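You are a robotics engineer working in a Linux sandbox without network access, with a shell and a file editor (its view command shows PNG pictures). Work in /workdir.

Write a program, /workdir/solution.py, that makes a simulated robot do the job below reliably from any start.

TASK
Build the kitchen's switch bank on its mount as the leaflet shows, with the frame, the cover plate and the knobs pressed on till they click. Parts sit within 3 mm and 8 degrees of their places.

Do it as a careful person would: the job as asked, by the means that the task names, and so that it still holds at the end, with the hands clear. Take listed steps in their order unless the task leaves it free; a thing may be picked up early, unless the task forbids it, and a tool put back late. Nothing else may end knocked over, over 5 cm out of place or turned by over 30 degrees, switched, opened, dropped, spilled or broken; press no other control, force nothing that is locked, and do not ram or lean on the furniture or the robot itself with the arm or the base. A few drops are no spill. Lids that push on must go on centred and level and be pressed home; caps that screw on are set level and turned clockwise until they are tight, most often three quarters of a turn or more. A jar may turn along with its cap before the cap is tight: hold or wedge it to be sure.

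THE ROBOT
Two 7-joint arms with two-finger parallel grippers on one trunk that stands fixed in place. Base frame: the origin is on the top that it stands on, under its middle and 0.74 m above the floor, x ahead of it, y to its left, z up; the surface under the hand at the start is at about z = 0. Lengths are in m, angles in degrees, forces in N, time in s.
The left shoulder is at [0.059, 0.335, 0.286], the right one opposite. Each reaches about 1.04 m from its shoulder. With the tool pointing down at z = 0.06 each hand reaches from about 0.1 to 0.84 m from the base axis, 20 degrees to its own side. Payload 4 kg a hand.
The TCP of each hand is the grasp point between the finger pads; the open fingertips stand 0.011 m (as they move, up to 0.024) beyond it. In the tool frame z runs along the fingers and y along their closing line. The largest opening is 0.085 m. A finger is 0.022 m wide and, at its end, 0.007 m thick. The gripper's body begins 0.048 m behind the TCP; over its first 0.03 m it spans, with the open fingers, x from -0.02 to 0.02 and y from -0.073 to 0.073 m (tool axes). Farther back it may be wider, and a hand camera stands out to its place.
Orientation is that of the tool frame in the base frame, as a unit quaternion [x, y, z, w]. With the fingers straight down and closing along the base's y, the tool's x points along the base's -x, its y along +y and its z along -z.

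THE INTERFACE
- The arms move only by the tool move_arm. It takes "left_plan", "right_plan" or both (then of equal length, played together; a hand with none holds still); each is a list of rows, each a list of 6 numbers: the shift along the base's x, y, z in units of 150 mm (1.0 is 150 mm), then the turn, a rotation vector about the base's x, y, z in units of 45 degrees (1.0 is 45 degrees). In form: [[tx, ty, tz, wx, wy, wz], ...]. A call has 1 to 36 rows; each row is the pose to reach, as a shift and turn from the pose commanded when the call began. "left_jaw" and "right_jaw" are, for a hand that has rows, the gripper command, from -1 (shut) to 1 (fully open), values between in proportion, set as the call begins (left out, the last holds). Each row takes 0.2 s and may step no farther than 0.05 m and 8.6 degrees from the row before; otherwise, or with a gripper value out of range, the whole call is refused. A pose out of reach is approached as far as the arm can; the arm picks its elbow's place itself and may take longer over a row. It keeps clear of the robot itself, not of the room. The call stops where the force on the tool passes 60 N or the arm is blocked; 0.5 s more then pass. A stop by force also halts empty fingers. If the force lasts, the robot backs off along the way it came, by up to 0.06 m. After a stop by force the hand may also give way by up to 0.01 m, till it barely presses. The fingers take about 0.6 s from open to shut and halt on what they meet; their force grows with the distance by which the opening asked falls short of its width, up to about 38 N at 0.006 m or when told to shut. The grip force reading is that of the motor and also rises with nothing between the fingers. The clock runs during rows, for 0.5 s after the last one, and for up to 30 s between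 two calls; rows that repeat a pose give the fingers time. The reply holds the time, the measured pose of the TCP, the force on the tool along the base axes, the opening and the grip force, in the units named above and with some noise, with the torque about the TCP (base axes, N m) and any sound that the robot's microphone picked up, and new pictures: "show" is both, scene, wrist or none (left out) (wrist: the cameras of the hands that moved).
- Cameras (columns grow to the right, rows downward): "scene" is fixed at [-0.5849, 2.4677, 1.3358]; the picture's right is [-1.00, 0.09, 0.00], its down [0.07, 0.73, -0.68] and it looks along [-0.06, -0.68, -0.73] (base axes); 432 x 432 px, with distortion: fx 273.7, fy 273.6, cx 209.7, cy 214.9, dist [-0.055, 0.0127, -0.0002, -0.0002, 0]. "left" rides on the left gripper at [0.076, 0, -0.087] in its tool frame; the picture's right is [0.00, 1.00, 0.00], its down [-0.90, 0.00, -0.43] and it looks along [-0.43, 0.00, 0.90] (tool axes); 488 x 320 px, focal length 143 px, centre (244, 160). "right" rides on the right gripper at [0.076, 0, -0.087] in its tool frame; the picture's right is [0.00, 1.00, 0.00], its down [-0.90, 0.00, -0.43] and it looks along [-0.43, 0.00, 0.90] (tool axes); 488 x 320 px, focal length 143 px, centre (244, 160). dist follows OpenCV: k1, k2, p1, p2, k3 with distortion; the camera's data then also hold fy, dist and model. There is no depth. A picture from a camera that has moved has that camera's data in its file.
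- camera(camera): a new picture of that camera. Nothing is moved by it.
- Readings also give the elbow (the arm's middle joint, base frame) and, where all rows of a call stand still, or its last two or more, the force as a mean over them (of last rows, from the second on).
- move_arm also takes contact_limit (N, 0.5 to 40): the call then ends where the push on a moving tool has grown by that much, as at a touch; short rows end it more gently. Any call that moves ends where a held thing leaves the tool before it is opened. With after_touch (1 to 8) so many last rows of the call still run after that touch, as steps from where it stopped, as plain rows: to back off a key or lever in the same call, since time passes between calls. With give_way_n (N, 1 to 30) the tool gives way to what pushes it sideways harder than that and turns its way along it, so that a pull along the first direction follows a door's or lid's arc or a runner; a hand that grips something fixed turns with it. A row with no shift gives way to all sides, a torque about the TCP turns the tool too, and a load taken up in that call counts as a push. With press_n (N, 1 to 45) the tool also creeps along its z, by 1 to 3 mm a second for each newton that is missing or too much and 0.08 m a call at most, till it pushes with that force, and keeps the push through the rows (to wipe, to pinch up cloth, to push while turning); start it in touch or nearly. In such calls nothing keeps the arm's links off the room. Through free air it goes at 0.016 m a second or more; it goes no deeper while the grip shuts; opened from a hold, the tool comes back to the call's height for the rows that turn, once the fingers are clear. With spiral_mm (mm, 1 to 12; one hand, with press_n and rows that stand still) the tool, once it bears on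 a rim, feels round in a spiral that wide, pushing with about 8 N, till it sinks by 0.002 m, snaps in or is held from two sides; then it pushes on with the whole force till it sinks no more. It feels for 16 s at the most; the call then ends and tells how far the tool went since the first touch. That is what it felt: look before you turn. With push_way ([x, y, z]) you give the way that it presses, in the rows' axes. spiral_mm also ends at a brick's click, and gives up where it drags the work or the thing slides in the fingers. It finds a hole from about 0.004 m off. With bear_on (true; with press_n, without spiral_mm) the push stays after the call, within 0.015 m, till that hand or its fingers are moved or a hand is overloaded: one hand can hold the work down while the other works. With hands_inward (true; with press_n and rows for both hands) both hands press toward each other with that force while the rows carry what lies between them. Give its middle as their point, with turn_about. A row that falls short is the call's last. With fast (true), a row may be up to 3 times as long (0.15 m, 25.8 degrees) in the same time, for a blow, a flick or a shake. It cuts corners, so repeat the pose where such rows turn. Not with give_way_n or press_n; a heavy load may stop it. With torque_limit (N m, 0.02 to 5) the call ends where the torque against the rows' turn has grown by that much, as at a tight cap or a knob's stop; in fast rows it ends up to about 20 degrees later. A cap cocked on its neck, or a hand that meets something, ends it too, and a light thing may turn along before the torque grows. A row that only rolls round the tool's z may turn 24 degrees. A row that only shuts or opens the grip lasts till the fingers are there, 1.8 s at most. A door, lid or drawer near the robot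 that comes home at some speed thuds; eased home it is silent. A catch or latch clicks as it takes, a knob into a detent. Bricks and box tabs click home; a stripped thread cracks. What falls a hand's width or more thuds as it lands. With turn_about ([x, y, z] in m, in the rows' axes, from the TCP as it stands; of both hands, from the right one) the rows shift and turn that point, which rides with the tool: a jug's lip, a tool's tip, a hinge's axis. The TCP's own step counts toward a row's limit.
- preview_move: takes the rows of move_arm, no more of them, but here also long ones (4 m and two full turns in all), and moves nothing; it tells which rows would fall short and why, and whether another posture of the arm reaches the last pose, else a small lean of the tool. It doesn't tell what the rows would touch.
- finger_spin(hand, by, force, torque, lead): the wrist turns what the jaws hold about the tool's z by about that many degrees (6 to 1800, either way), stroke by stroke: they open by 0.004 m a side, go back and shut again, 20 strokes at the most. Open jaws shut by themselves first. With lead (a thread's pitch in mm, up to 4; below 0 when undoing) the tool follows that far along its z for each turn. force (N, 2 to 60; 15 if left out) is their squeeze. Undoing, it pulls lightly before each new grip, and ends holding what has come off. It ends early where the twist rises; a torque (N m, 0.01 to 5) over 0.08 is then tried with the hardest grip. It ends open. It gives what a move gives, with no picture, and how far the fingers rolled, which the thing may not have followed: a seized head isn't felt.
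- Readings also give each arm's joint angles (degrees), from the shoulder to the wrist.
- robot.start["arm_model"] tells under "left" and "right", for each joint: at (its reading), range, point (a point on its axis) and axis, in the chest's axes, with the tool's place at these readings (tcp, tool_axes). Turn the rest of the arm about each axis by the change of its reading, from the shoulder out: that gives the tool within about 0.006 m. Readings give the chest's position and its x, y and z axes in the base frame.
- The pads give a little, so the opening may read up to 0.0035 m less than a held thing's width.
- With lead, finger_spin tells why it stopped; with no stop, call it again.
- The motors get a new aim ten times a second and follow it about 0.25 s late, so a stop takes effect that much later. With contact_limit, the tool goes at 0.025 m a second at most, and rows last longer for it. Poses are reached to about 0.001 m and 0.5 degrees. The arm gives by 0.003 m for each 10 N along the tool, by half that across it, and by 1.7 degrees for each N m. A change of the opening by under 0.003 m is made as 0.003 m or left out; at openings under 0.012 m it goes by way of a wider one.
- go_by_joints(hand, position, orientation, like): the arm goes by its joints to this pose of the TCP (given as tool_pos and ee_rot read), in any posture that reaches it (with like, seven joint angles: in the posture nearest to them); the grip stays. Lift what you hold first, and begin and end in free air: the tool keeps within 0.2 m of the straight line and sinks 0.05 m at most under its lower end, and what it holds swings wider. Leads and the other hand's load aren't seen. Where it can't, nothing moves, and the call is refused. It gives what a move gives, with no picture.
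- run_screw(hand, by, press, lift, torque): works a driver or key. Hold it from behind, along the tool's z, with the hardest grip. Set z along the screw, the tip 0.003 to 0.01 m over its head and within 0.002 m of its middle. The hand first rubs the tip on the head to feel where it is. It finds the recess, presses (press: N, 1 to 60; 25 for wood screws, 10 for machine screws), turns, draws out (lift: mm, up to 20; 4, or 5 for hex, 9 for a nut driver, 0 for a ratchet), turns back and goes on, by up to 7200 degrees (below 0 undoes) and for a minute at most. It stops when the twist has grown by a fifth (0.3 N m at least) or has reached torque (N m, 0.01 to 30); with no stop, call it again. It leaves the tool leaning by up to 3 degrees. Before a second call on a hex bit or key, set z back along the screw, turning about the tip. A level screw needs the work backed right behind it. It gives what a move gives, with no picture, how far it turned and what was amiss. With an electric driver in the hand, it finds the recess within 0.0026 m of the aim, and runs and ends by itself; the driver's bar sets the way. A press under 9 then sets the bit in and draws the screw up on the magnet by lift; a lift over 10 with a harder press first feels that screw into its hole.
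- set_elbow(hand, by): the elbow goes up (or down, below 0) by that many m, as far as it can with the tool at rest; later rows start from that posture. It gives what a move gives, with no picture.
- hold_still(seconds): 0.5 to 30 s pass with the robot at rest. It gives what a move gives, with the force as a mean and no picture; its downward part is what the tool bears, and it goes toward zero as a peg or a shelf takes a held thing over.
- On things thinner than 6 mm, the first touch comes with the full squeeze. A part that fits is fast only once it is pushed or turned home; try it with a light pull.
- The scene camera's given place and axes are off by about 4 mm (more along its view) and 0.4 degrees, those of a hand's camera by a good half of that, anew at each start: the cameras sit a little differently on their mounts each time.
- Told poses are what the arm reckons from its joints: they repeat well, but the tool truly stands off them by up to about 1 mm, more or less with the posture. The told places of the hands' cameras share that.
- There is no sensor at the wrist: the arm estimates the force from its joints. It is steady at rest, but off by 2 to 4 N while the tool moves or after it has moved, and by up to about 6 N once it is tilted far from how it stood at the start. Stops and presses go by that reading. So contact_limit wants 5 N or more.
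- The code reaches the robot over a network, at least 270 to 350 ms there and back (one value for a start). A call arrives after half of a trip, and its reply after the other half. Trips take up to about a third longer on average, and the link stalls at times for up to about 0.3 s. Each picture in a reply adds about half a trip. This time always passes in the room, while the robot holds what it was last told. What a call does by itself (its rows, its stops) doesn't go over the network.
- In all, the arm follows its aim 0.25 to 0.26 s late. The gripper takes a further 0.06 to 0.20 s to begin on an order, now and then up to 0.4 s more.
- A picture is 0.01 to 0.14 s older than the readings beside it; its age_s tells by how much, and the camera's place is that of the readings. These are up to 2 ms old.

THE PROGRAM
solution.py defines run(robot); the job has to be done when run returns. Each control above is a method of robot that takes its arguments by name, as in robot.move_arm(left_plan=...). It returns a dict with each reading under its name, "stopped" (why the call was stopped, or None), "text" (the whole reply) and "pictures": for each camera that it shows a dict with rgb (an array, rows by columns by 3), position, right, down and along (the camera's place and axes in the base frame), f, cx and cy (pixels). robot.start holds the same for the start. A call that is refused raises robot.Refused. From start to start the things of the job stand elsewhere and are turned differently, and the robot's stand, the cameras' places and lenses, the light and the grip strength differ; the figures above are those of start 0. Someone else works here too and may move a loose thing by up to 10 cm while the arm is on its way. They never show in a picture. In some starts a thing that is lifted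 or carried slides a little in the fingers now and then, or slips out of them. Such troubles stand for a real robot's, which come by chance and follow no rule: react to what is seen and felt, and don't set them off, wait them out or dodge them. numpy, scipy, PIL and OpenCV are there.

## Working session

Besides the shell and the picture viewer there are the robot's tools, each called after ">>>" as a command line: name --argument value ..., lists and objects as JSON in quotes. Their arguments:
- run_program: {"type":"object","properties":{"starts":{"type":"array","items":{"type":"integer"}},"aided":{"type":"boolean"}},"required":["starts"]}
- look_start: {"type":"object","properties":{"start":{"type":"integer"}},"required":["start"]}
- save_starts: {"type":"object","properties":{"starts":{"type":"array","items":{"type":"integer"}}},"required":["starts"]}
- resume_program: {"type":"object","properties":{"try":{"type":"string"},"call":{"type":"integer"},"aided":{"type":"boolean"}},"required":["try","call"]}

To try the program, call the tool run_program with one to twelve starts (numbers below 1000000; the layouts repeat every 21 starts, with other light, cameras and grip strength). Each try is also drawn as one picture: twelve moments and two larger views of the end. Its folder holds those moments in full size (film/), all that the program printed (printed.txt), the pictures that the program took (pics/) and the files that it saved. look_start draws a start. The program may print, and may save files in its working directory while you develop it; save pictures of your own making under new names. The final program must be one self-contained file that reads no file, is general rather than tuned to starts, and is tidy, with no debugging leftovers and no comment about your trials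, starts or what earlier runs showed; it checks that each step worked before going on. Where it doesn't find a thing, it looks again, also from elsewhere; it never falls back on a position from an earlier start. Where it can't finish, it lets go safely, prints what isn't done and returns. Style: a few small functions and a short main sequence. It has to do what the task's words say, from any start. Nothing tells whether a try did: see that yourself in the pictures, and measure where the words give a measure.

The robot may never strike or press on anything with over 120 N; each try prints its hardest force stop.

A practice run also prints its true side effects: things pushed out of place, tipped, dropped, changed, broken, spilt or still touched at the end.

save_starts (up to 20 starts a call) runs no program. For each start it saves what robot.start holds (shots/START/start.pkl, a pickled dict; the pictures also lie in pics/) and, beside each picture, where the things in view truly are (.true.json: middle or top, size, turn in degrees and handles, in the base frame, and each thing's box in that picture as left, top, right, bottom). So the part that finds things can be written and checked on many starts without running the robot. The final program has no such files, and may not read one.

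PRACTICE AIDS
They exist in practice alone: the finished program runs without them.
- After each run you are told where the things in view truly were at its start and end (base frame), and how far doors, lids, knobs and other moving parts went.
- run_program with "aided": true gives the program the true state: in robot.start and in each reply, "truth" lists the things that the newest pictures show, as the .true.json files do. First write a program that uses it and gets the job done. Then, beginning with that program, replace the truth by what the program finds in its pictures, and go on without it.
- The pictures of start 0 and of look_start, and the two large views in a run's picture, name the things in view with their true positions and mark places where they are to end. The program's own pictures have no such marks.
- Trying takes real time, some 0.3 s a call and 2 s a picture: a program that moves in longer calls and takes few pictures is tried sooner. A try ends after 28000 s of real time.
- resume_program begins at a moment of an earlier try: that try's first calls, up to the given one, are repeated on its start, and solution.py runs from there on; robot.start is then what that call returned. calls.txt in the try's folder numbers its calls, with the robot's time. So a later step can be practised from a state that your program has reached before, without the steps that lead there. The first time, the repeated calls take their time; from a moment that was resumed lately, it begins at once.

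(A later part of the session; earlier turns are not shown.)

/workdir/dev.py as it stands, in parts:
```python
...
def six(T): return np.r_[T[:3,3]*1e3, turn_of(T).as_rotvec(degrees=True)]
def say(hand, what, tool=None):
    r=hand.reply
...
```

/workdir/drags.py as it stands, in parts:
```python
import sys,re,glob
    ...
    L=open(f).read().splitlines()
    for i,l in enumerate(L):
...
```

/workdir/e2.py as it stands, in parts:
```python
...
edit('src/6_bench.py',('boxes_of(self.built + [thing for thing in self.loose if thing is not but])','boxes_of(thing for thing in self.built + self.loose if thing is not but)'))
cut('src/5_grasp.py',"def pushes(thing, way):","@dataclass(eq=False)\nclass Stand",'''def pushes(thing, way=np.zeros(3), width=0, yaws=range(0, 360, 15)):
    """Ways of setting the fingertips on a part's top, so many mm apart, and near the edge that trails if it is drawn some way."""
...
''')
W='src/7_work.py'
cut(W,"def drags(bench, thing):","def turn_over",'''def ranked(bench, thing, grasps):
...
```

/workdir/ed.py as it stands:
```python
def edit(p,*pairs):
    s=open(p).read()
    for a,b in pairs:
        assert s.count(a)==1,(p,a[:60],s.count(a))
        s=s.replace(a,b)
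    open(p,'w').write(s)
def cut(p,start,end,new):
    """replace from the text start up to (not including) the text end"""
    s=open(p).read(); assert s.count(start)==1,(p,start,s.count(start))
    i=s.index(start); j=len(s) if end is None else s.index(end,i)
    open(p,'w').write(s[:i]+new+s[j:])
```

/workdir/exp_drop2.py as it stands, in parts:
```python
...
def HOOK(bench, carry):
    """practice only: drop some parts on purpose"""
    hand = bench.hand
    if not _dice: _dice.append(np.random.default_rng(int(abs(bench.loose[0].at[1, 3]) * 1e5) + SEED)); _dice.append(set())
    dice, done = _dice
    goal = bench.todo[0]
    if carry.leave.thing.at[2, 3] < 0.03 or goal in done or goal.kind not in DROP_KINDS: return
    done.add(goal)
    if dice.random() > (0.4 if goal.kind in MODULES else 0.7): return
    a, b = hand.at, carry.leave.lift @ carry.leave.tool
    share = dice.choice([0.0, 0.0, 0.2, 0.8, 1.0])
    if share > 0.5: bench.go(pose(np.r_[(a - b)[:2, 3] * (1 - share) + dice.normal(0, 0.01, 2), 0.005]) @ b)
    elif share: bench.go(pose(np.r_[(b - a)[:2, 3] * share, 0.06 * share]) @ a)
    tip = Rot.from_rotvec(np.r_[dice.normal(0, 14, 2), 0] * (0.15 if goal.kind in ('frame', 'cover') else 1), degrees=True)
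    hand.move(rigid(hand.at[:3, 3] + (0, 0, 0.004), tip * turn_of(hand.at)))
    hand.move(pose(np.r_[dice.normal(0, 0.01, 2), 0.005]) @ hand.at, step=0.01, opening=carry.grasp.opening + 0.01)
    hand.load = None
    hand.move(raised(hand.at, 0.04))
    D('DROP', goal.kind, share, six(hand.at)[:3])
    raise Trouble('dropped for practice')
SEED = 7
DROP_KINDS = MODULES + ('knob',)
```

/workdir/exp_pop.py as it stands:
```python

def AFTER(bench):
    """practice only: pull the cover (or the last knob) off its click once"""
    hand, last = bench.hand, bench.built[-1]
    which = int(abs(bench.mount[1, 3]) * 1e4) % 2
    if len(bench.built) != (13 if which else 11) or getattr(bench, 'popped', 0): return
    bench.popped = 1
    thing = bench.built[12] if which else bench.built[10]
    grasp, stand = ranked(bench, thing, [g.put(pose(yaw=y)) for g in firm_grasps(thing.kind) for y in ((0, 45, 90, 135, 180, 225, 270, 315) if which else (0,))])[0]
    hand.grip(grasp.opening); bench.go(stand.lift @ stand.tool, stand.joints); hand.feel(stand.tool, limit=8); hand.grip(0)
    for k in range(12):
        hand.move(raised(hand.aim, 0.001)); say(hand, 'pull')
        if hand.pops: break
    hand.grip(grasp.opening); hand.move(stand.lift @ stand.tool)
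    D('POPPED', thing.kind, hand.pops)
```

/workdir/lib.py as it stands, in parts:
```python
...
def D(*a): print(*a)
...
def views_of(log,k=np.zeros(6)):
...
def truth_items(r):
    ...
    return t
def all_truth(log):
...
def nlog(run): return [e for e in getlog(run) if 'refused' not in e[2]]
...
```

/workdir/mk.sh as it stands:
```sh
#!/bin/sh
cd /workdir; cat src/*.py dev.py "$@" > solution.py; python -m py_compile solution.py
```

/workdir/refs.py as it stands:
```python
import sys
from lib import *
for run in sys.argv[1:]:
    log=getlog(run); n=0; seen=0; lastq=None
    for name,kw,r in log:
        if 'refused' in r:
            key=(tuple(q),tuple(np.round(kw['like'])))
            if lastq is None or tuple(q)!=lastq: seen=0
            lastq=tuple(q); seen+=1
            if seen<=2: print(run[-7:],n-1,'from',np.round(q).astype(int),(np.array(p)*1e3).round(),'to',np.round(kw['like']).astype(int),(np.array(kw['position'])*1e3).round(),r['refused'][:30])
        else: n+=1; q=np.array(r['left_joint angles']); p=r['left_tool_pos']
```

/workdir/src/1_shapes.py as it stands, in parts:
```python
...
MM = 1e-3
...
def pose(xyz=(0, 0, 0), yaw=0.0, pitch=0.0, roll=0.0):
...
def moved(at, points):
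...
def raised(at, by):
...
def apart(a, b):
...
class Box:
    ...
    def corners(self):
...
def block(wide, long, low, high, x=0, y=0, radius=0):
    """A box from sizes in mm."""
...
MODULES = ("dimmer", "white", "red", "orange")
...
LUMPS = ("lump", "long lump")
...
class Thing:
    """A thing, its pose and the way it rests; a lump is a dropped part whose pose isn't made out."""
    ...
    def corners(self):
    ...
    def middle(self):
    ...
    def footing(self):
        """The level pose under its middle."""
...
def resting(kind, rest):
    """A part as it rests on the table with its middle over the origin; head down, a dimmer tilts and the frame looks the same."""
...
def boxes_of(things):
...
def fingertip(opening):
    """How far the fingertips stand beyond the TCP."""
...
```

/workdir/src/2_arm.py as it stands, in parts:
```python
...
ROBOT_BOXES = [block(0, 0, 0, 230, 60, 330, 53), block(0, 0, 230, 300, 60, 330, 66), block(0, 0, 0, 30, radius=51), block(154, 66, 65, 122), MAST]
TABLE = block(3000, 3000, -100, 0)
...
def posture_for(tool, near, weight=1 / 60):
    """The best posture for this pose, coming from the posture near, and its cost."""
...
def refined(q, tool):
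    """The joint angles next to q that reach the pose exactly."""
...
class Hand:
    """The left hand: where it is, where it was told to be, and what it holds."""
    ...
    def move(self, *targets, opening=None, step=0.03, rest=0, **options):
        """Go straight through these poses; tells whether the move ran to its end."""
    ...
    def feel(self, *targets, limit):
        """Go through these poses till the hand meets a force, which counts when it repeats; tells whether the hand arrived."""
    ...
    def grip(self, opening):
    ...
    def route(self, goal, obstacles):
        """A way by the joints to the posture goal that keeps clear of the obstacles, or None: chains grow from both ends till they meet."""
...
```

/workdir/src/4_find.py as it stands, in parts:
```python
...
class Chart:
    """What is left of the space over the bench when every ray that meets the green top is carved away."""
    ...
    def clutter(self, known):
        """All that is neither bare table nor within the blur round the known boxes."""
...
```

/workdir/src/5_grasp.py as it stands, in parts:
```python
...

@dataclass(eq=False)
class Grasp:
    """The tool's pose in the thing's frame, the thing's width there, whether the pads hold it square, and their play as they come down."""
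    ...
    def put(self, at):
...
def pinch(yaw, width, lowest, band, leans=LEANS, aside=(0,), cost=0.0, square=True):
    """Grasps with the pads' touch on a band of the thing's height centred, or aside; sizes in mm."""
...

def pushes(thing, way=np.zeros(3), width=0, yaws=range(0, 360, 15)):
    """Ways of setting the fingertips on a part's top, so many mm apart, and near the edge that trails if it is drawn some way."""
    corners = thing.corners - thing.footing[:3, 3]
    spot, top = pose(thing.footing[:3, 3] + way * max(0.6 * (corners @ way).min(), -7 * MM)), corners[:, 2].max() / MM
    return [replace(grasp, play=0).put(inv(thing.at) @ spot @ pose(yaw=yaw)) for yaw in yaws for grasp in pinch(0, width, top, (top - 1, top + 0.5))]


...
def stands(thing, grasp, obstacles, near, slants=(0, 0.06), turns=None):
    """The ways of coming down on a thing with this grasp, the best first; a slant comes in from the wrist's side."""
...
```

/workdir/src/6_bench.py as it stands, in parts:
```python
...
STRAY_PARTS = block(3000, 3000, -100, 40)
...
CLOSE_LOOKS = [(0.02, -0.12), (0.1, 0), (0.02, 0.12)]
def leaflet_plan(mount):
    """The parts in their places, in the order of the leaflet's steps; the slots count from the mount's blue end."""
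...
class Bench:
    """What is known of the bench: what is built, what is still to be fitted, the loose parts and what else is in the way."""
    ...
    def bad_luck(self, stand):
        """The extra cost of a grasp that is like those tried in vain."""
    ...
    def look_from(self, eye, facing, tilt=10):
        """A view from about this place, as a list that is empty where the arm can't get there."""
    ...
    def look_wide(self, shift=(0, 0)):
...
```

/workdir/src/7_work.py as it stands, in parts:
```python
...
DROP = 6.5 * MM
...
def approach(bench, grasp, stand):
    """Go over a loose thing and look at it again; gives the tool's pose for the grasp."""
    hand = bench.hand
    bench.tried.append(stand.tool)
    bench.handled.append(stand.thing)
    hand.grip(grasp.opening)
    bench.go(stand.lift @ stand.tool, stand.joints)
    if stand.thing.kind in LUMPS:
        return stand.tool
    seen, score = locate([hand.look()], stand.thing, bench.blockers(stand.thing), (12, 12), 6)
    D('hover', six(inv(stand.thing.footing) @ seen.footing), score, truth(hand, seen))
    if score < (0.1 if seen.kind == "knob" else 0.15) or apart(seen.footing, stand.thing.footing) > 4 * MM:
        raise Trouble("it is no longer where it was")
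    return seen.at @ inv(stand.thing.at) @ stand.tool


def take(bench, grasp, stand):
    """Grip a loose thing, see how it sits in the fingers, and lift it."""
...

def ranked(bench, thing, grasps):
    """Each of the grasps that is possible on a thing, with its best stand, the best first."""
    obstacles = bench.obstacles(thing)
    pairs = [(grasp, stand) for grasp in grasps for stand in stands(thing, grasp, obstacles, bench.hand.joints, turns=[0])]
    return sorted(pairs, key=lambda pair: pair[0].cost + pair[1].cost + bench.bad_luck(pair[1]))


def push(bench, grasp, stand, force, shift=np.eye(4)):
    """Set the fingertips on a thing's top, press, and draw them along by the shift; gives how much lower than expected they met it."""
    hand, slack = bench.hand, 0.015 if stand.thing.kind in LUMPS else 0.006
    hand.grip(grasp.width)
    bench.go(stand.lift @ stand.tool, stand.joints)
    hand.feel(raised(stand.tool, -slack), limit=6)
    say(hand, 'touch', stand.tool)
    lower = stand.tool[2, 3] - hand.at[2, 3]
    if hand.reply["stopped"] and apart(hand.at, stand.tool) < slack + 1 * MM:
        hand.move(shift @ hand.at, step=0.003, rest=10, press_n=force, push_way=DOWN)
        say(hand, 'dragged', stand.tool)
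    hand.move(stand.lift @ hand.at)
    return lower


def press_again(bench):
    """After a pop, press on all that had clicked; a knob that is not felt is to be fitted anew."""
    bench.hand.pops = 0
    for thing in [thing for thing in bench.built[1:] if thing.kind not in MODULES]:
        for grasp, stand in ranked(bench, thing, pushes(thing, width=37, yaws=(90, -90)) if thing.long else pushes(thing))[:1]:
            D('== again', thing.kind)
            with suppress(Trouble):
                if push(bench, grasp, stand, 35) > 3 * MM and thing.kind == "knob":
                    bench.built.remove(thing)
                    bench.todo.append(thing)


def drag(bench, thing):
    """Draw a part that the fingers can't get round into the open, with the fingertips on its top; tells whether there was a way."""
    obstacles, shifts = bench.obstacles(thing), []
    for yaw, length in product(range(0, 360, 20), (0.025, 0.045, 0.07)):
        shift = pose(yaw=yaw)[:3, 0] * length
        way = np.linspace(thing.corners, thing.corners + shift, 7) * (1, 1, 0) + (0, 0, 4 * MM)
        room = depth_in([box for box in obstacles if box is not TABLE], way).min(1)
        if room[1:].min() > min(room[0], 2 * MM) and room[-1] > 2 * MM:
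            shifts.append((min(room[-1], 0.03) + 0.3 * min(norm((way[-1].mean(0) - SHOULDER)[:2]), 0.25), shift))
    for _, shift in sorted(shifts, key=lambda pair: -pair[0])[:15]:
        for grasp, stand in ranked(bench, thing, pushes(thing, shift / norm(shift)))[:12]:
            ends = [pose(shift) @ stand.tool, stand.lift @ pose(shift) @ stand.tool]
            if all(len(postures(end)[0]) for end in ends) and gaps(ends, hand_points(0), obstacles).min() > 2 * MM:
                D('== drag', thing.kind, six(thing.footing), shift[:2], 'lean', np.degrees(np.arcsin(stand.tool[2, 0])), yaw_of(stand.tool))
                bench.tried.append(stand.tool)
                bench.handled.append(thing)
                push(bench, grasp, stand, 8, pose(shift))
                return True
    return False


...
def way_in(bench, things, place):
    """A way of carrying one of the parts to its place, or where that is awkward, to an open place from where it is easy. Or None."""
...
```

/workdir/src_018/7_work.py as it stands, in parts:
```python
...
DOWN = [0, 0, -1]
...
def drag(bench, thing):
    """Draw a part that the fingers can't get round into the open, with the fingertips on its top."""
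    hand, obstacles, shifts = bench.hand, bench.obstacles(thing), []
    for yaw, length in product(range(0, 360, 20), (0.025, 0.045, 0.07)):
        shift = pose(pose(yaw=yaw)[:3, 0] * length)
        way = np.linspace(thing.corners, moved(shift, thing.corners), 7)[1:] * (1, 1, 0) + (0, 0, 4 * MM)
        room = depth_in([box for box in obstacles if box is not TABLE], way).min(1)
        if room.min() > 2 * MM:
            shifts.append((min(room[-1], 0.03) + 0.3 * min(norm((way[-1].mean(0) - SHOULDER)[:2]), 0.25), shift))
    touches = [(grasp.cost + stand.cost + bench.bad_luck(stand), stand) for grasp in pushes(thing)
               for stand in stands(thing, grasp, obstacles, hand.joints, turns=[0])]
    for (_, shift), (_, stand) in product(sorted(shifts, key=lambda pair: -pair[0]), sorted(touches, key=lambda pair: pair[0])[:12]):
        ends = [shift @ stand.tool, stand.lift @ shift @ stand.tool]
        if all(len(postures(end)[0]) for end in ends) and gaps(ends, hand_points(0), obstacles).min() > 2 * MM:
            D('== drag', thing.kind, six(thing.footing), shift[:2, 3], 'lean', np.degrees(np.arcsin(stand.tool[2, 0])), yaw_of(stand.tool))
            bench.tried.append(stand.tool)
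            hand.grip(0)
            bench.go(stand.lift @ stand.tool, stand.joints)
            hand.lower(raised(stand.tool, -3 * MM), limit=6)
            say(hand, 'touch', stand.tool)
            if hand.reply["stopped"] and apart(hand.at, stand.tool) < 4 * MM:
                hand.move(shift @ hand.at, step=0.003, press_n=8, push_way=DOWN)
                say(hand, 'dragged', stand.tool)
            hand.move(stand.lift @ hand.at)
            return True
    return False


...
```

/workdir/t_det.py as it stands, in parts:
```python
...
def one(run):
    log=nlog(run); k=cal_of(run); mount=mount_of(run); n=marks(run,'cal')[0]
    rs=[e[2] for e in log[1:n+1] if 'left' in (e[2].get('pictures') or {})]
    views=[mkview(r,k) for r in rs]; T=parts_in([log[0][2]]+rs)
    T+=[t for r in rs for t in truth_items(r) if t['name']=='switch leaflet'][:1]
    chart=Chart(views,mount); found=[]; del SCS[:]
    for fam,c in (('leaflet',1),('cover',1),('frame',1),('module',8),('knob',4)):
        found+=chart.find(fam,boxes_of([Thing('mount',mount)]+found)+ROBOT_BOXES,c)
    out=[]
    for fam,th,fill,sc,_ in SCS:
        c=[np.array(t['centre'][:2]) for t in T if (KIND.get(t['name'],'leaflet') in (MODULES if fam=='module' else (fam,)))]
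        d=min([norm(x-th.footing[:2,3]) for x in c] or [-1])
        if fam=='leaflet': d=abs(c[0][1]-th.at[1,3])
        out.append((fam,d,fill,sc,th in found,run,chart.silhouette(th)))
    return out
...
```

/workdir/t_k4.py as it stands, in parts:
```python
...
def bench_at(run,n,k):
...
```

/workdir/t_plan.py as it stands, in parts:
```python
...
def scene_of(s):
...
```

```bash
cd /workdir; python - <<'E'
from ed import *
edit('src/5_grasp.py',('''    return [replace(grasp, play=0).put(inv(thing.at) @ spot @ pose(yaw=yaw)) for yaw in yaws for grasp in pinch(0, width, top, (top - 1, top + 0.5))]
''','''    return [replace(grasp, play=0, cost=grasp.cost + abs(y)).put(inv(thing.at) @ spot @ pose(yaw=yaw) @ pose((0, y * MM, 0)))
            for yaw, y in product(yaws, (-5, 0, 5)) for grasp in pinch(0, width, top, (top - 1, top + 0.5))]
'''))
E
OMP_NUM_THREADS=1 timeout 500 python t_k4.py | cut -c1-200
```

```text
knob [142.05 414.5   -0.     0.     0.    -0.  ]
48 None 8.36486291885376
   90 [(18, 36, -90), (21, 36, -90), (21, 48, -75), (22, 42, -75), (23, 60, -60), (23, 54, -60)]
   100 [(18, 36, -90), (21, 36, -90), (26, 60, -60), (27, 60, -45), (29, 60, -60), (31, 60, -45)]
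   120 []
   140 []
   160 []
   180 []
   mid [(13, 30, -90), (16, 30, -90), (18, 36, -90), (21, 36, -90), (21, 48, -75), (22, 42, -75)]
50 None 8.415486574172974
   90 [(18, 36, -90), (21, 36, -90), (21, 48, -75), (22, 42, -75), (23, 60, -60), (23, 54, -60)]
   100 [(18, 36, -90), (21, 36, -90), (26, 60, -60), (27, 60, -45), (29, 60, -60), (31, 60, -45)]
   120 []
   140 []
   160 []
   180 []
   mid [(13, 30, -90), (16, 30, -90), (18, 36, -90), (21, 36, -90), (21, 48, -75), (22, 42, -75)]
53 None 8.245811462402344
   90 [(18, 36, -90), (21, 36, -90), (21, 48, -75), (22, 42, -75), (23, 60, -60), (23, 54, -60)]
   100 [(18, 36, -90), (21, 36, -90), (26, 60, -60), (27, 60, -45), (29, 60, -60), (31, 60, -45)]
   120 []
   140 []
   160 []
   180 []
   mid [(13, 30, -90), (16, 30, -90), (18, 36, -90), (21, 36, -90), (21, 48, -75), (22, 42, -75)]
```

```bash
cd /workdir; python - <<'E'
from ed import *
cut('src/5_grasp.py',"def pushes(thing, way","@dataclass(eq=False)\nclass Stand",'''def pushes(thing, aside=(0, 0, 0), width=0, yaws=range(0, 360, 15)):
    """Ways of setting the fingertips on a part's top, so many mm apart and aside of its middle."""
    spot, top = pose(thing.footing[:3, 3] + np.multiply(aside, MM)), np.ptp(thing.corners[:, 2]) / MM
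    return [replace(grasp, play=0).put(inv(thing.at) @ spot @ pose(yaw=yaw)) for yaw in yaws for grasp in pinch(0, width, top, (top - 1, top + 0.5))]


''')
W='src/7_work.py'
cut(W,"def ranked(","def push(",'''def ranked(bench, thing, grasps):
    """The grasps that are possible on a thing, the best first: cost, grasp and stand."""
    obstacles = bench.obstacles(thing)
    return sorted(((grasp.cost + stand.cost + bench.bad_luck(stand), grasp, stand) for grasp in grasps
                   for stand in stands(thing, grasp, obstacles, bench.hand.joints, turns=[0])), key=lambda way: way[0])


''')
edit(W,('for grasp, stand in ranked(bench, thing, pushes(thing, width=37','for _, grasp, stand in ranked(bench, thing, pushes(thing, width=37'),
('''    for _, shift in sorted(shifts, key=lambda pair: -pair[0])[:15]:
        for grasp, stand in ranked(bench, thing, pushes(thing, shift / norm(shift)))[:12]:
''','''    touches = [(aside, *way) for aside in product((-5, 0, 5), (-5, 0, 5), [0]) for way in ranked(bench, thing, pushes(thing, aside))[:3]]
    for _, shift in sorted(shifts, key=lambda pair: -pair[0]):
        for *_, grasp, stand in sorted(touches, key=lambda touch: touch[1] + 2 * shift @ touch[0] / norm(shift)):
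'''),
('''with the fingertips on its top; tells whether there was a way."""''','''pressing near its top's trailing edge; tells whether there was a way."""'''))
edit('exp_pop.py',('grasp, stand = ranked','_, grasp, stand = ranked'))
E
cat > t_k5.py <<'E'
from t_k4 import *
B=bench_at('024_start4',439,13); th=B.loose[0]
lib.push=lambda b,g,s,f,sh: print('push',six(s.tool),sh[:2,3], moved(s.tool,np.array([[0,0,fingertip(0)]]))*1e3)
for p in ((.142,.4145),(.135,.425),(.125,.44),(.112,.46)):
    th.at=pose((*p,0)); t0=time.time(); c=way_in(B,[th],B.todo[0]); print(p,c and c.cost,drag(B,th),time.time()-t0); B.tried=[]
E
OMP_NUM_THREADS=1 timeout 500 python t_k5.py | cut -c1-200
```

```text
== drag knob [142.  414.5   0.    0.    0.    0. ] [-0.03  0.06] lean 35.99999999999999 -90.00000000000001
push [ 137.    414.84   39.56  106.65 -106.65   34.65] [-0.03  0.06] [[137.   400.6   19.97]]
(0.142, 0.4145) None True 12.741790771484375
== drag knob [135. 425.   0.   0.   0.   0.] [-0.03  0.06] lean 30.000000000000018 -90.00000000000001
push [ 135.    423.02   39.97  110.4  -110.4    29.58] [-0.03  0.06] [[135.   410.91  19.  ]]
(0.135, 0.425) None True 17.094751596450806
== drag knob [125. 440.   0.   0.   0.   0.] [-0.01  0.07] lean 30.000000000000018 -75.0
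push [129.22 437.91  39.97 125.61 -96.39  33.66] [-0.01  0.07] [[132.35 426.22  19.  ]]
(0.125, 0.44) 14.54169282194194 True 18.56405282020569
== drag knob [112. 460.   0.   0.   0.   0.] [-0.01  0.07] lean 24.000000000000004 -90.00000000000001
push [ 117.    455.26   40.1   114.04 -114.04   24.24] [-0.01  0.07] [[117.   445.41  17.97]]
(0.112, 0.46) 8.194478824343602 True 15.328644275665283
```

```bash
cd /workdir; python - <<'E'
from ed import *
edit('src/5_grasp.py',('''    spot, top = pose(thing.footing[:3, 3] + np.multiply(aside, MM)), np.ptp(thing.corners[:, 2]) / MM
''','''    spot, top = pose(np.multiply(aside, MM)) @ thing.footing, resting(thing.kind, thing.rest).corners[:, 2].max() / MM
'''))
E
cat > t_plan3.py <<'E'
"""plan the whole job offline on the true layouts: python t_plan3.py STARTS"""
from lib import *
import lib,time,sys
from t_plan import scene_of
class Fake:
    Refused=KeyError
    def __init__(s,r): s.start=r
lib.D=lambda *a:None
for s in map(int,sys.argv[1:]):
    log,k,mount,things,_=scene_of(s); V=views_of(log,k)
    U=[]
    for t in things:
        if all(apart(t.at,u.at)>.005 for u in U): U.append(t)
    L=[t for t in all_truth(log) if t['name']=='switch leaflet'][0]
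    leaf=Thing('leaflet',pose((*L['centre'][:2],0),L['yaw']+90)@pose((-.0965,0,0)))
    t0=time.time(); out=[]
    hand=Hand(Fake(log[-1][2])); B=Bench(hand); B.mount=mount; B.built=[Thing('mount',mount)]; B.loose=U
    ch=Chart(V,mount); cl=ch.clutter(boxes_of(B.built+U+[leaf])+ROBOT_BOXES+[block(0, 0, 0, 10, radius=130)]); B.floor=ch.floor
    B.fixed=[TABLE,cl]+leaf.boxes
    def go(at,q):
        hand.route_t=time.time(); q=refined(posture_for(at,hand.joints)[0] if q is None else q,at); r=hand.route(q,B.obstacles()+[STRAY_PARTS])
        if r is None: out.append('NOWAY')
        elif time.time()-hand.route_t>4: out.append(f'r{len(r)}t{time.time()-hand.route_t:.0f}')
        hand.joints=q; hand.at=hand.aim=at
    hand.travel=lambda at,ob,q=None: go(at,q); hand.look=lambda *a:(hand.at,hand.joints); hand.opening=.085
    wide=B.look_wide(); close=[v for xy in CLOSE_LOOKS for v in B.look_from(np.r_[mount[:2,3]+xy,.26],0,25)]; out.append(f'looks {len(wide)}+{len(close)}')
    for G in leaflet_plan(mount):
        place=G.put(pose((0,0,DROP*(G.kind in MODULES))))
        for _ in range(2):
            T=[t for t in B.loose if t.kind==G.kind]
            if not T: out.append(G.kind+'?'); break
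            c=way_in(B,T,place)
            if not c: lib.push=lambda *a:0; out.append('DRAG' if drag(B,T[0]) else 'FAIL'); break
            g=c.grasp; out.append(f'{G.kind[0]}{c.cost:.0f}'+('' if c.leave.thing is place else '*'))
            hand.opening=g.opening; hand.load=None; go(c.take.lift@c.take.tool,c.take.joints); B.loose.remove(c.take.thing)
            hand.opening=g.width; hand.load=Thing(G.kind,inv(g.tool)); go(c.leave.lift@c.leave.tool,c.leave.joints); hand.load=None
            if c.leave.thing is place: break
            B.loose.append(c.leave.thing)
        B.built.append(G); hand.opening=.085
        for v in close: go(*v)
    print(s,' '.join(out),round(time.time()-t0),flush=True)
E
(OMP_NUM_THREADS=1 python t_plan3.py 0 2 4 6 8 10 12 14 16 18 > o1.txt 2>&1 &) ; OMP_NUM_THREADS=1 timeout 570 python t_plan3.py 1 3 5 7 9 11 13 15 17 19 > o2.txt 2>&1; cat o1.txt o2.txt | cut -c1-200 | head -40
```

```text
0 looks 7+3 f8 d5 d6 d7 d8 w6 w8* w7 r7 o6* o6 c4 k5 k5 k6 k15 45
2 looks 7+3 f8 d6 d7 d13 d3* d9 w8 w4* w7 r9 o8 c10 k6 k8 k8 k12 61
4 looks 7+3 f9 d4 d4 d6 d10 w5 w5 r7 o6 c3 k6 k8 k10 DRAG 40
6 looks 7+3 f6 d4 d5 d5 d7 w5 w13 r7 o6 c4 k5 k6 k7 k9 34
8 looks 7+3 f6 d4 d5 d5 d6 w6 w15 r6 o6 c3 k5 k5 k7 k9 32
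10 looks 7+3 f6 d4 d5 d5 d6 w5 w12* w5 r6 o6 c3 k5 k6 k6 k9 44
12 looks 7+3 f6 d4 d5 d5 d7 w5 w6 r6 o6 c4 k5 k6 k7 k7 27
14 looks 7+3 f10 d4 d6 d7 d8 w8 w9 r10 o7 c5 k5 k5 k6 k7 29
16 looks 7+3 f12 d5 d6 d6 d6 w4 w5 r10 o6 c4 k5 k7 k8 k8 28
1 looks 7+3 f10 d4 d5 d7 d7 w6 w16* w8 r10 o12 c5 k6 k6 k7 k9 32
3 looks 7+3 f8 d4 d5 d5 d11* d4 w6 w6 r5 o5 c2 k5 k6 k6 k9 37
5 looks 7+3 f10 d4 d5 d5 d6 w11 w14 r6 o8 c3 k5 k5 k6 k6 26
7 looks 7+3 f12 d4 d4 d5 d7* d4 w4 w4 r6 o6 c3 k5 k6 k7 k7 40
9 looks 7+3 f9 d5 d5 d7 d9 w10 w8 r10 o8 c4 k5 k5 k6 DRAG 40
11 looks 7+3 f9 d5 d6 d10 d14* d11 w10 w12 r8 o10 c7 k6 k7 k7 k16 34
13 looks 7+3 f9 d4 d4 d5 d6 w5 w12* w6 r5 o6 c3 k5 k6 k7 k9 36
15 looks 7+3 f9 d4 d5 d6 d7* d4 w5 w6 r6 o5 c3 k6 k7 k11 k12 43
17 looks 7+3 f9 d4 d5 d8 d9 w6 w7 r7* r9 o8 c5 k6 k6 k7 k7 50
19 looks 7+3 f11 d4 d5 d6 d13 w4 w10* w4 r5 o7 c3 k5 k5 k6 k6 35
```

```bash
cd /workdir; ./mk.sh
```

```text
(no output)
```

>>> run_program --starts '[4,9,30,46]' --aided true

```text
start 4: the program ran to its end; ended at 1317 s after 499 calls; force stops 0; side effects: none; picture: runs/025_start4/film.png
truly, at the start (base frame, m): dimmer module middle [0.015, 0.572, 0.022], turned -76.0 degrees; dimmer module middle [0.104, 0.632, 0.022], turned -51.0 degrees; dimmer module middle [0.105, 0.699, 0.022], turned 173.0 degrees; dimmer module middle [0.2, 0.677, 0.022], turned 57.0 degrees; white switch middle [0.386, 0.709, 0.019], turned -104.0 degrees; white switch middle [0.241, 0.757, 0.019], turned -159.0 degrees; red switch middle [0.307, 0.691, 0.019], turned -127.0 degrees; orange indicator middle [0.441, 0.744, 0.019], turned -169.0 degrees; grid frame middle [0.295, 0.414, 0.004], turned 92.0 degrees; cover plate middle [0.39, 0.465, 0.01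], turned -93.0 degrees; dimmer knob middle [0.277, 0.219, 0.007], turned -151.0 degrees; dimmer knob middle [0.186, 0.32, 0.007], turned -170.0 degrees; dimmer knob middle [0.14, 0.234, 0.007], turned 37.0 degrees; dimmer knob middle [0.142, 0.415, 0.007], turned -134.0 degrees; wing nut middle [0.335, 0.025, 0.01], turned -90.0 degrees; wing nut middle [0.335, 0.095, 0.01], turned -90.0 degrees
truly, at the end (base frame, m): orange indicator middle [0.205, 0.399, 0.045], turned 90.0 degrees; cover plate middle [0.205, 0.49, 0.05], turned -90.0 degrees; dimmer knob middle [0.205, 0.581, 0.069], turned -60.0 degrees; dimmer knob middle [0.205, 0.528, 0.069], turned 0.0 degrees; dimmer knob middle [0.205, 0.555, 0.069], turned 176.0 degrees; dimmer knob middle [0.206, 0.503, 0.069], turned -164.0 degrees; clamp block middle [0.376, -0.407, 0.027], turned 0.0 degrees; clamp block middle [0.376, -0.345, 0.027], turned 0.0 degrees; end board middle [0.23, -0.396, 0.028], turned 0.0 degrees; end board middle [0.23, -0.354, 0.028], turned 0.0 degrees; long board middle [0.367, -0.165, 0.031], turned -90.0 degrees; long board middle [0.407, -0.165, 0.031], turned -90.0 degrees; long board middle [0.447, -0.165, 0.031], turned -90.0 degrees; mould leaflet middle [0.574, -0.165, 0.133], turned -90.0 degrees
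dimmer: it is no longer where it was
The switch bank is built.

start 9: the program ran to its end; ended at 1245 s after 483 calls; force stops 0; side effects: none; picture: runs/025_start9/film.png
truly, at the start (base frame, m): dimmer module middle [0.419, 0.589, 0.022], turned 161.0 degrees; dimmer module middle [0.138, 0.259, 0.022], turned 134.0 degrees; white switch middle [0.388, 0.536, 0.019], turned -161.0 degrees; white switch middle [0.23, 0.591, 0.019], turned 39.0 degrees; red switch middle [0.537, 0.563, 0.019], turned 48.0 degrees; orange indicator middle [0.318, 0.52, 0.019], turned 41.0 degrees; grid frame middle [0.372, 0.326, 0.004], turned -100.0 degrees; cover plate middle [0.466, 0.347, 0.01], turned -89.0 degrees; dimmer knob middle [0.428, 0.132, 0.007], turned -102.0 degrees; dimmer knob middle [0.188, 0.404, 0.007], turned 166.0 degrees; dimmer knob middle [0.171, 0.162, 0.007], turned 52.0 degrees; dimmer knob middle [0.478, 0.159, 0.007], turned 100.0 degrees; wing nut middle [0.385, -0.055, 0.01], turned -90.0 degrees; blue dentil mould middle [0.265, -0.043, 0.01], turned 0.0 degrees; wing nut middle [0.385, -0.125, 0.01], turned -90.0 degrees; pink bead mould middle [0.265, -0.123, 0.01], turned 0.0 degrees
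truly, at the end (base frame, m): white switch middle [0.255, 0.327, 0.045], turned -90.0 degrees; cover plate middle [0.255, 0.34, 0.05], turned -91.0 degrees; dimmer knob middle [0.255, 0.406, 0.069], turned -58.0 degrees; dimmer knob middle [0.255, 0.353, 0.069], turned 177.0 degrees; dimmer knob middle [0.255, 0.38, 0.069], turned 154.0 degrees; dimmer knob middle [0.255, 0.432, 0.069], turned 144.0 degrees; clamp block middle [0.426, -0.495, 0.027], turned 0.0 degrees; end board middle [0.28, -0.504, 0.028], turned 0.0 degrees; long board middle [0.417, -0.315, 0.031], turned -90.0 degrees; long board middle [0.457, -0.315, 0.031], turned -90.0 degrees; clamp block middle [0.426, -0.557, 0.027], turned 0.0 degrees; end board middle [0.28, -0.546, 0.028], turned 0.0 degrees; long board middle [0.497, -0.315, 0.031], turned -90.0 degrees; mould base middle [0.282, -0.315, 0.044], turned -90.0 degrees; mould leaflet middle [0.624, -0.315, 0.133], turned -90.0 degrees
The switch bank is built.

start 30: the program ran to its end; ended at 1099 s after 430 calls; force stops 0; side effects: none; picture: runs/025_start30/film.png
truly, at the start (base frame, m): dimmer module middle [0.126, 0.604, 0.022], turned 141.0 degrees; dimmer module middle [0.419, 0.589, 0.022], turned 161.0 degrees; white switch middle [0.388, 0.536, 0.019], turned -161.0 degrees; white switch middle [0.23, 0.591, 0.019], turned 39.0 degrees; red switch middle [0.537, 0.563, 0.019], turned 48.0 degrees; orange indicator middle [0.318, 0.52, 0.019], turned 41.0 degrees; grid frame middle [0.372, 0.326, 0.004], turned -100.0 degrees; cover plate middle [0.466, 0.347, 0.01], turned -89.0 degrees; dimmer knob middle [0.428, 0.132, 0.007], turned -102.0 degrees; dimmer knob middle [0.188, 0.404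, 0.007], turned 166.0 degrees; dimmer knob middle [0.171, 0.162, 0.007], turned 52.0 degrees; dimmer knob middle [0.478, 0.159, 0.007], turned 100.0 degrees; wing nut middle [0.385, -0.055, 0.01], turned -90.0 degrees; blue dentil mould middle [0.265, -0.043, 0.01], turned 0.0 degrees; wing nut middle [0.385, -0.125, 0.01], turned -90.0 degrees; pink bead mould middle [0.265, -0.123, 0.01], turned 0.0 degrees
truly, at the end (base frame, m): white switch middle [0.255, 0.327, 0.045], turned -90.0 degrees; orange indicator middle [0.255, 0.249, 0.045], turned -90.0 degrees; cover plate middle [0.255, 0.34, 0.05], turned -90.0 degrees; dimmer knob middle [0.255, 0.405, 0.069], turned -60.0 degrees; dimmer knob middle [0.255, 0.353, 0.069], turned 114.0 degrees; dimmer knob middle [0.255, 0.379, 0.069], turned 152.0 degrees; dimmer knob middle [0.255, 0.431, 0.069], turned 145.0 degrees; clamp block middle [0.426, -0.495, 0.027], turned 0.0 degrees; end board middle [0.28, -0.504, 0.028], turned 0.0 degrees; long board middle [0.417, -0.315, 0.031], turned -90.0 degrees; long board middle [0.457, -0.315, 0.031], turned -90.0 degrees; clamp block middle [0.426, -0.557, 0.027], turned 0.0 degrees; end board middle [0.28, -0.546, 0.028], turned 0.0 degrees; long board middle [0.497, -0.315, 0.031], turned -90.0 degrees; mould base middle [0.282, -0.315, 0.044], turned -90.0 degrees; mould leaflet middle [0.624, -0.315, 0.133], turned -90.0 degrees
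The switch bank is built.

start 46: the program ran to its end; ended at 1364 s after 498 calls; force stops 0; side effects: none; picture: runs/025_start46/film.png
truly, at the start (base frame, m): dimmer module middle [0.015, 0.572, 0.022], turned -76.0 degrees; dimmer module middle [0.104, 0.632, 0.022], turned -51.0 degrees; dimmer module middle [0.105, 0.699, 0.022], turned 173.0 degrees; dimmer module middle [0.2, 0.677, 0.022], turned 57.0 degrees; white switch middle [0.386, 0.709, 0.019], turned -104.0 degrees; white switch middle [0.241, 0.757, 0.019], turned -159.0 degrees; red switch middle [0.307, 0.691, 0.019], turned -127.0 degrees; orange indicator middle [0.441, 0.744, 0.019], turned -169.0 degrees; grid frame middle [0.295, 0.414, 0.004], turned 92.0 degrees; cover plate middle [0.39, 0.465, 0.01], turned -93.0 degrees; dimmer knob middle [0.277, 0.219, 0.007], turned -151.0 degrees; dimmer knob middle [0.186, 0.32, 0.007], turned -170.0 degrees; dimmer knob middle [0.14, 0.234, 0.007], turned 37.0 degrees; dimmer knob middle [0.142, 0.415, 0.007], turned -134.0 degrees; wing nut middle [0.335, 0.025, 0.01], turned -90.0 degrees; wing nut middle [0.335, 0.095, 0.01], turned -90.0 degrees
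truly, at the end (base frame, m): orange indicator middle [0.205, 0.399, 0.045], turned 90.0 degrees; cover plate middle [0.205, 0.49, 0.05], turned -90.0 degrees; dimmer knob middle [0.205, 0.582, 0.069], turned -60.0 degrees; dimmer knob middle [0.205, 0.529, 0.069], turned 6.0 degrees; dimmer knob middle [0.205, 0.555, 0.069], turned 175.0 degrees; dimmer knob middle [0.205, 0.503, 0.069], turned -163.0 degrees; clamp block middle [0.376, -0.407, 0.027], turned 0.0 degrees; clamp block middle [0.376, -0.345, 0.027], turned 0.0 degrees; end board middle [0.23, -0.396, 0.028], turned 0.0 degrees; end board middle [0.23, -0.354, 0.028], turned 0.0 degrees; long board middle [0.367, -0.165, 0.031], turned -90.0 degrees; long board middle [0.407, -0.165, 0.031], turned -90.0 degrees; long board middle [0.447, -0.165, 0.031], turned -90.0 degrees; mould leaflet middle [0.574, -0.165, 0.133], turned -90.0 degrees
frame: the fingers did not get hold of it
The switch bank is built.
```

```bash
cd /workdir; cp -r src src_025; python drags.py 025 | sed 's/  */ /g' | cut -c1-170 | head -20; python refs.py 025_start4 025_start9 025_start30 025_start46 2>&1 | cut -c1-160 | head; python remarks.py 025 | cut -c1-220 | head -20
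```

```text
025_start30 [350] knob [188, 403, 0] -0.03 0.06 lean 24.0 touch [-0.1 0.2 0.3] [-35. 60.6 -13.9] -> [('knob', -13, 24)]
025_start4 [384] knob [142, 414, 0] -0.03 0.06 lean 36.0 touch [-0.2 -0.2 0.3] [-34.5 58.7 -14. ] -> [('knob', -6, 10)]
025_start4 [427] knob [136, 424, 0] -0.03 0.06 lean 30.0 touch [-0.1 -0. 0.3] [-34.7 60.9 -13.8] -> [('knob', -15, 24)]
025_start46 [426] knob [142, 416, 0] -0.03 0.06 lean 30.0 touch [ 0.2 -0.3 0.2] [-35. 60.8 -13.8] -> [('knob', -19, 28)]
025_start9 [354] knob [188, 404, 0] -0.03 0.06 lean 24.0 touch [-0.1 0.1 0.4] [-35.5 61. -14. ] -> [('knob/flat', -19, 38)]
025_start30 1 move_a [433, 615, 296] right joints allow a turn about the tool's z of: [360.0, -40.0]
025_start30 113 move_a [254, 388, 74] the left tool went since the first touch: [-0.0012, 0.0007, 0.0002]
025_start30 113 move_a [254, 388, 74] stopped in row 11 (left hand): it sank and bears again, or is held from two sides; the commanded pose is now the measured one
025_start30 219 move_a [255, 266, 74] the left tool went since the first touch: [-0.0009, -0.001, -0.0164]
025_start30 219 move_a [255, 266, 74] stopped in row 11 (left hand): it sank and bears again, or is held from two sides; the commanded pose is now the measured one
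025_start4 1 move_a [65, 801, 281] right joints allow a turn about the tool's z of: [360.0, -40.0]
025_start4 374 move_a [202, 536, 90] the left tool went since the first touch: [-0.0006, -0.0007, -0.0001]
025_start46 1 move_a [63, 677, 314] right joints allow a turn about the tool's z of: [360.0, -40.0]
025_start46 34 move_a [300, 414, 34] stopped in row 4 (left hand): the held thing left the tool; the commanded pose is now the measured one
025_start46 319 move_a [205, 405, 74] the left tool went since the first touch: [0.0003, -0.0009, 0.0]
025_start9 1 move_a [452, 601, 260] right joints allow a turn about the tool's z of: [360.0, -40.0]
025_start9 245 move_a [255, 247, 73] the left tool went since the first touch: [0.0009, 0.0008, 0.0]
025_start9 245 move_a [255, 247, 73] stopped in row 11 (left hand): it sank and bears again, or is held from two sides; the commanded pose is now the measured one
025_start9 270 move_a [255, 346, 67] the left tool went since the first touch: [0.0001, 0.0011, -0.001]
```

```bash
cd /workdir; python - <<'E'
from ed import *
W='src/7_work.py'
cut(W,"def push(bench","def drag(",'''def touch(bench, grasp, stand):
    """Set the fingertips on a thing's top; tells whether they met it."""
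    hand, slack = bench.hand, 0.015 if stand.thing.kind in LUMPS else 0.005
    hand.grip(grasp.width)
    bench.go(stand.lift @ stand.tool, stand.joints)
    hand.feel(raised(stand.tool, -slack), limit=6)
    say(hand, 'touch', stand.tool)
    return hand.reply["stopped"] and apart(hand.at, stand.tool) < slack + 1 * MM


def press_again(bench):
    """After a pop, press on all that had clicked; a knob that is not felt is to be fitted anew."""
    hand, hand.pops = bench.hand, 0
    for thing in [thing for thing in bench.built[1:] if thing.kind not in MODULES]:
        for _, grasp, stand in ranked(bench, thing, pushes(thing, width=37, yaws=(90, -90)) if thing.long else pushes(thing))[:1]:
            D('== again', thing.kind)
            with suppress(Trouble):
                if touch(bench, grasp, stand):
                    hand.move(hand.at, rest=10, press_n=35, push_way=DOWN)
                elif thing.kind == "knob":
                    bench.built.remove(thing)
                    bench.todo.append(thing)
                hand.move(stand.lift @ hand.at)


''')
edit(W,('''    hand, hand.pops = bench.hand, 0
''','''    hand = bench.hand
    hand.pops = 0
'''),
('''    obstacles, shifts = bench.obstacles(thing), []
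''','''    hand, obstacles, shifts = bench.hand, bench.obstacles(thing), []
'''),
('''                push(bench, grasp, stand, 8, pose(shift))
''','''                if touch(bench, grasp, stand):
                    hand.move(raised(hand.at, -2 * MM), pose(shift) @ raised(hand.at, -2 * MM), step=0.003)
                    say(hand, 'dragged', stand.tool)
                hand.move(stand.lift @ hand.at)
'''))
E
python tl.py 025_start46 0 70 hover down shut held0 2>/dev/null | cut -c1-200; python calls.py 025_start46 32 36 | cut -c1-200; python - <<'E'
exec(open('/workdir/lib.py').read())
log=nlog('025_start46')
for n in (32,45,50,55): print(n,[(t['centre'],t['yaw'],t['tilt']) for t in truth_items(log[n][2]) if 'frame' in t['name']])
E
```

```text
[26] found +leaflet(453,463,-2) cover(391,465,-3) frame(296,414,2) red(308,692,53) white(387,710,76) orange(441,744,10) dimmer(106,699,-8) dimmer(105,632,129) white(241,757,20) dimmer(201,677,56) dimm
[26] == frame upright [295.7 414.1 -0. 0. -0. 1.71] width 0.055 lean 17.9 cost 3.5784
[31] hover [-0.39 -0.04 -0. 0. -0. -0.02] 0.4684 [([0.295, 0.414, 0.004], 92.0, 0)]
[33] down tcp [297.1 413.9 26.4] F [-1.4, 0.3, 9.5] w 0.07 off [-0.2 -0.2 2.3]
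[34] shut tcp [300.5 414.3 33.6] F [0.5, -2.5, 23.8] w 0.028 off [3.2 0.2 9.5] row 4 (left hand): the held thing left the tool; the commanded pose is now the measured one
[36] TROUBLE the fingers did not get hold of it
[62] examine [315.7 659.4 13.9]
32 move_a {'contact_limit': 8} t124 [296.9 414.4  26.9] w69.6 gf 0.2 F [-0.2, -0.9, 3.8] stopped in row 3 (left hand): the force on the tool changed by as much as was asked; the commanded pose now lie
33 move_a {'contact_limit': 8} t125 [297.1 413.9  26.4] w70.0 gf 2.7 F [-1.4, 0.3, 9.5]  
34 move_a {'left_jaw': -1.0} t127 [300.5 414.3  33.6] w28.0 gf 17.5 F [0.5, -2.5, 23.8] stopped in row 4 (left hand): the held thing left the tool; the commanded pose is now the measured one 
35 move_a {'left_jaw': 0.6235294117647059} t129 [300.1 414.8  29.9] w68.9 gf 0.0 F [0.3, -1.0, 0.9]  
36 move_a {} t130 [299.2 414.3  85.3] w68.9 gf 0.1 F [-1.3, 1.2, -0.5]  
32 [([0.316, 0.503, 0.004], 93.0, 0)]
45 [([0.32, 0.553, 0.004], 91.0, 0)]
50 [([0.32, 0.553, 0.004], 91.0, 0)]
55 [([0.32, 0.553, 0.004], 91.0, 0)]
```

```bash
cd /workdir; sed -i 's/(0.4 if goal.kind in MODULES else 0.7)/(0.25 if goal.kind in MODULES else 0.4)/; s/^SEED = 7/SEED = 11/' exp_drop2.py; ./mk.sh exp_drop2.py
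```

```text
(no output)
```

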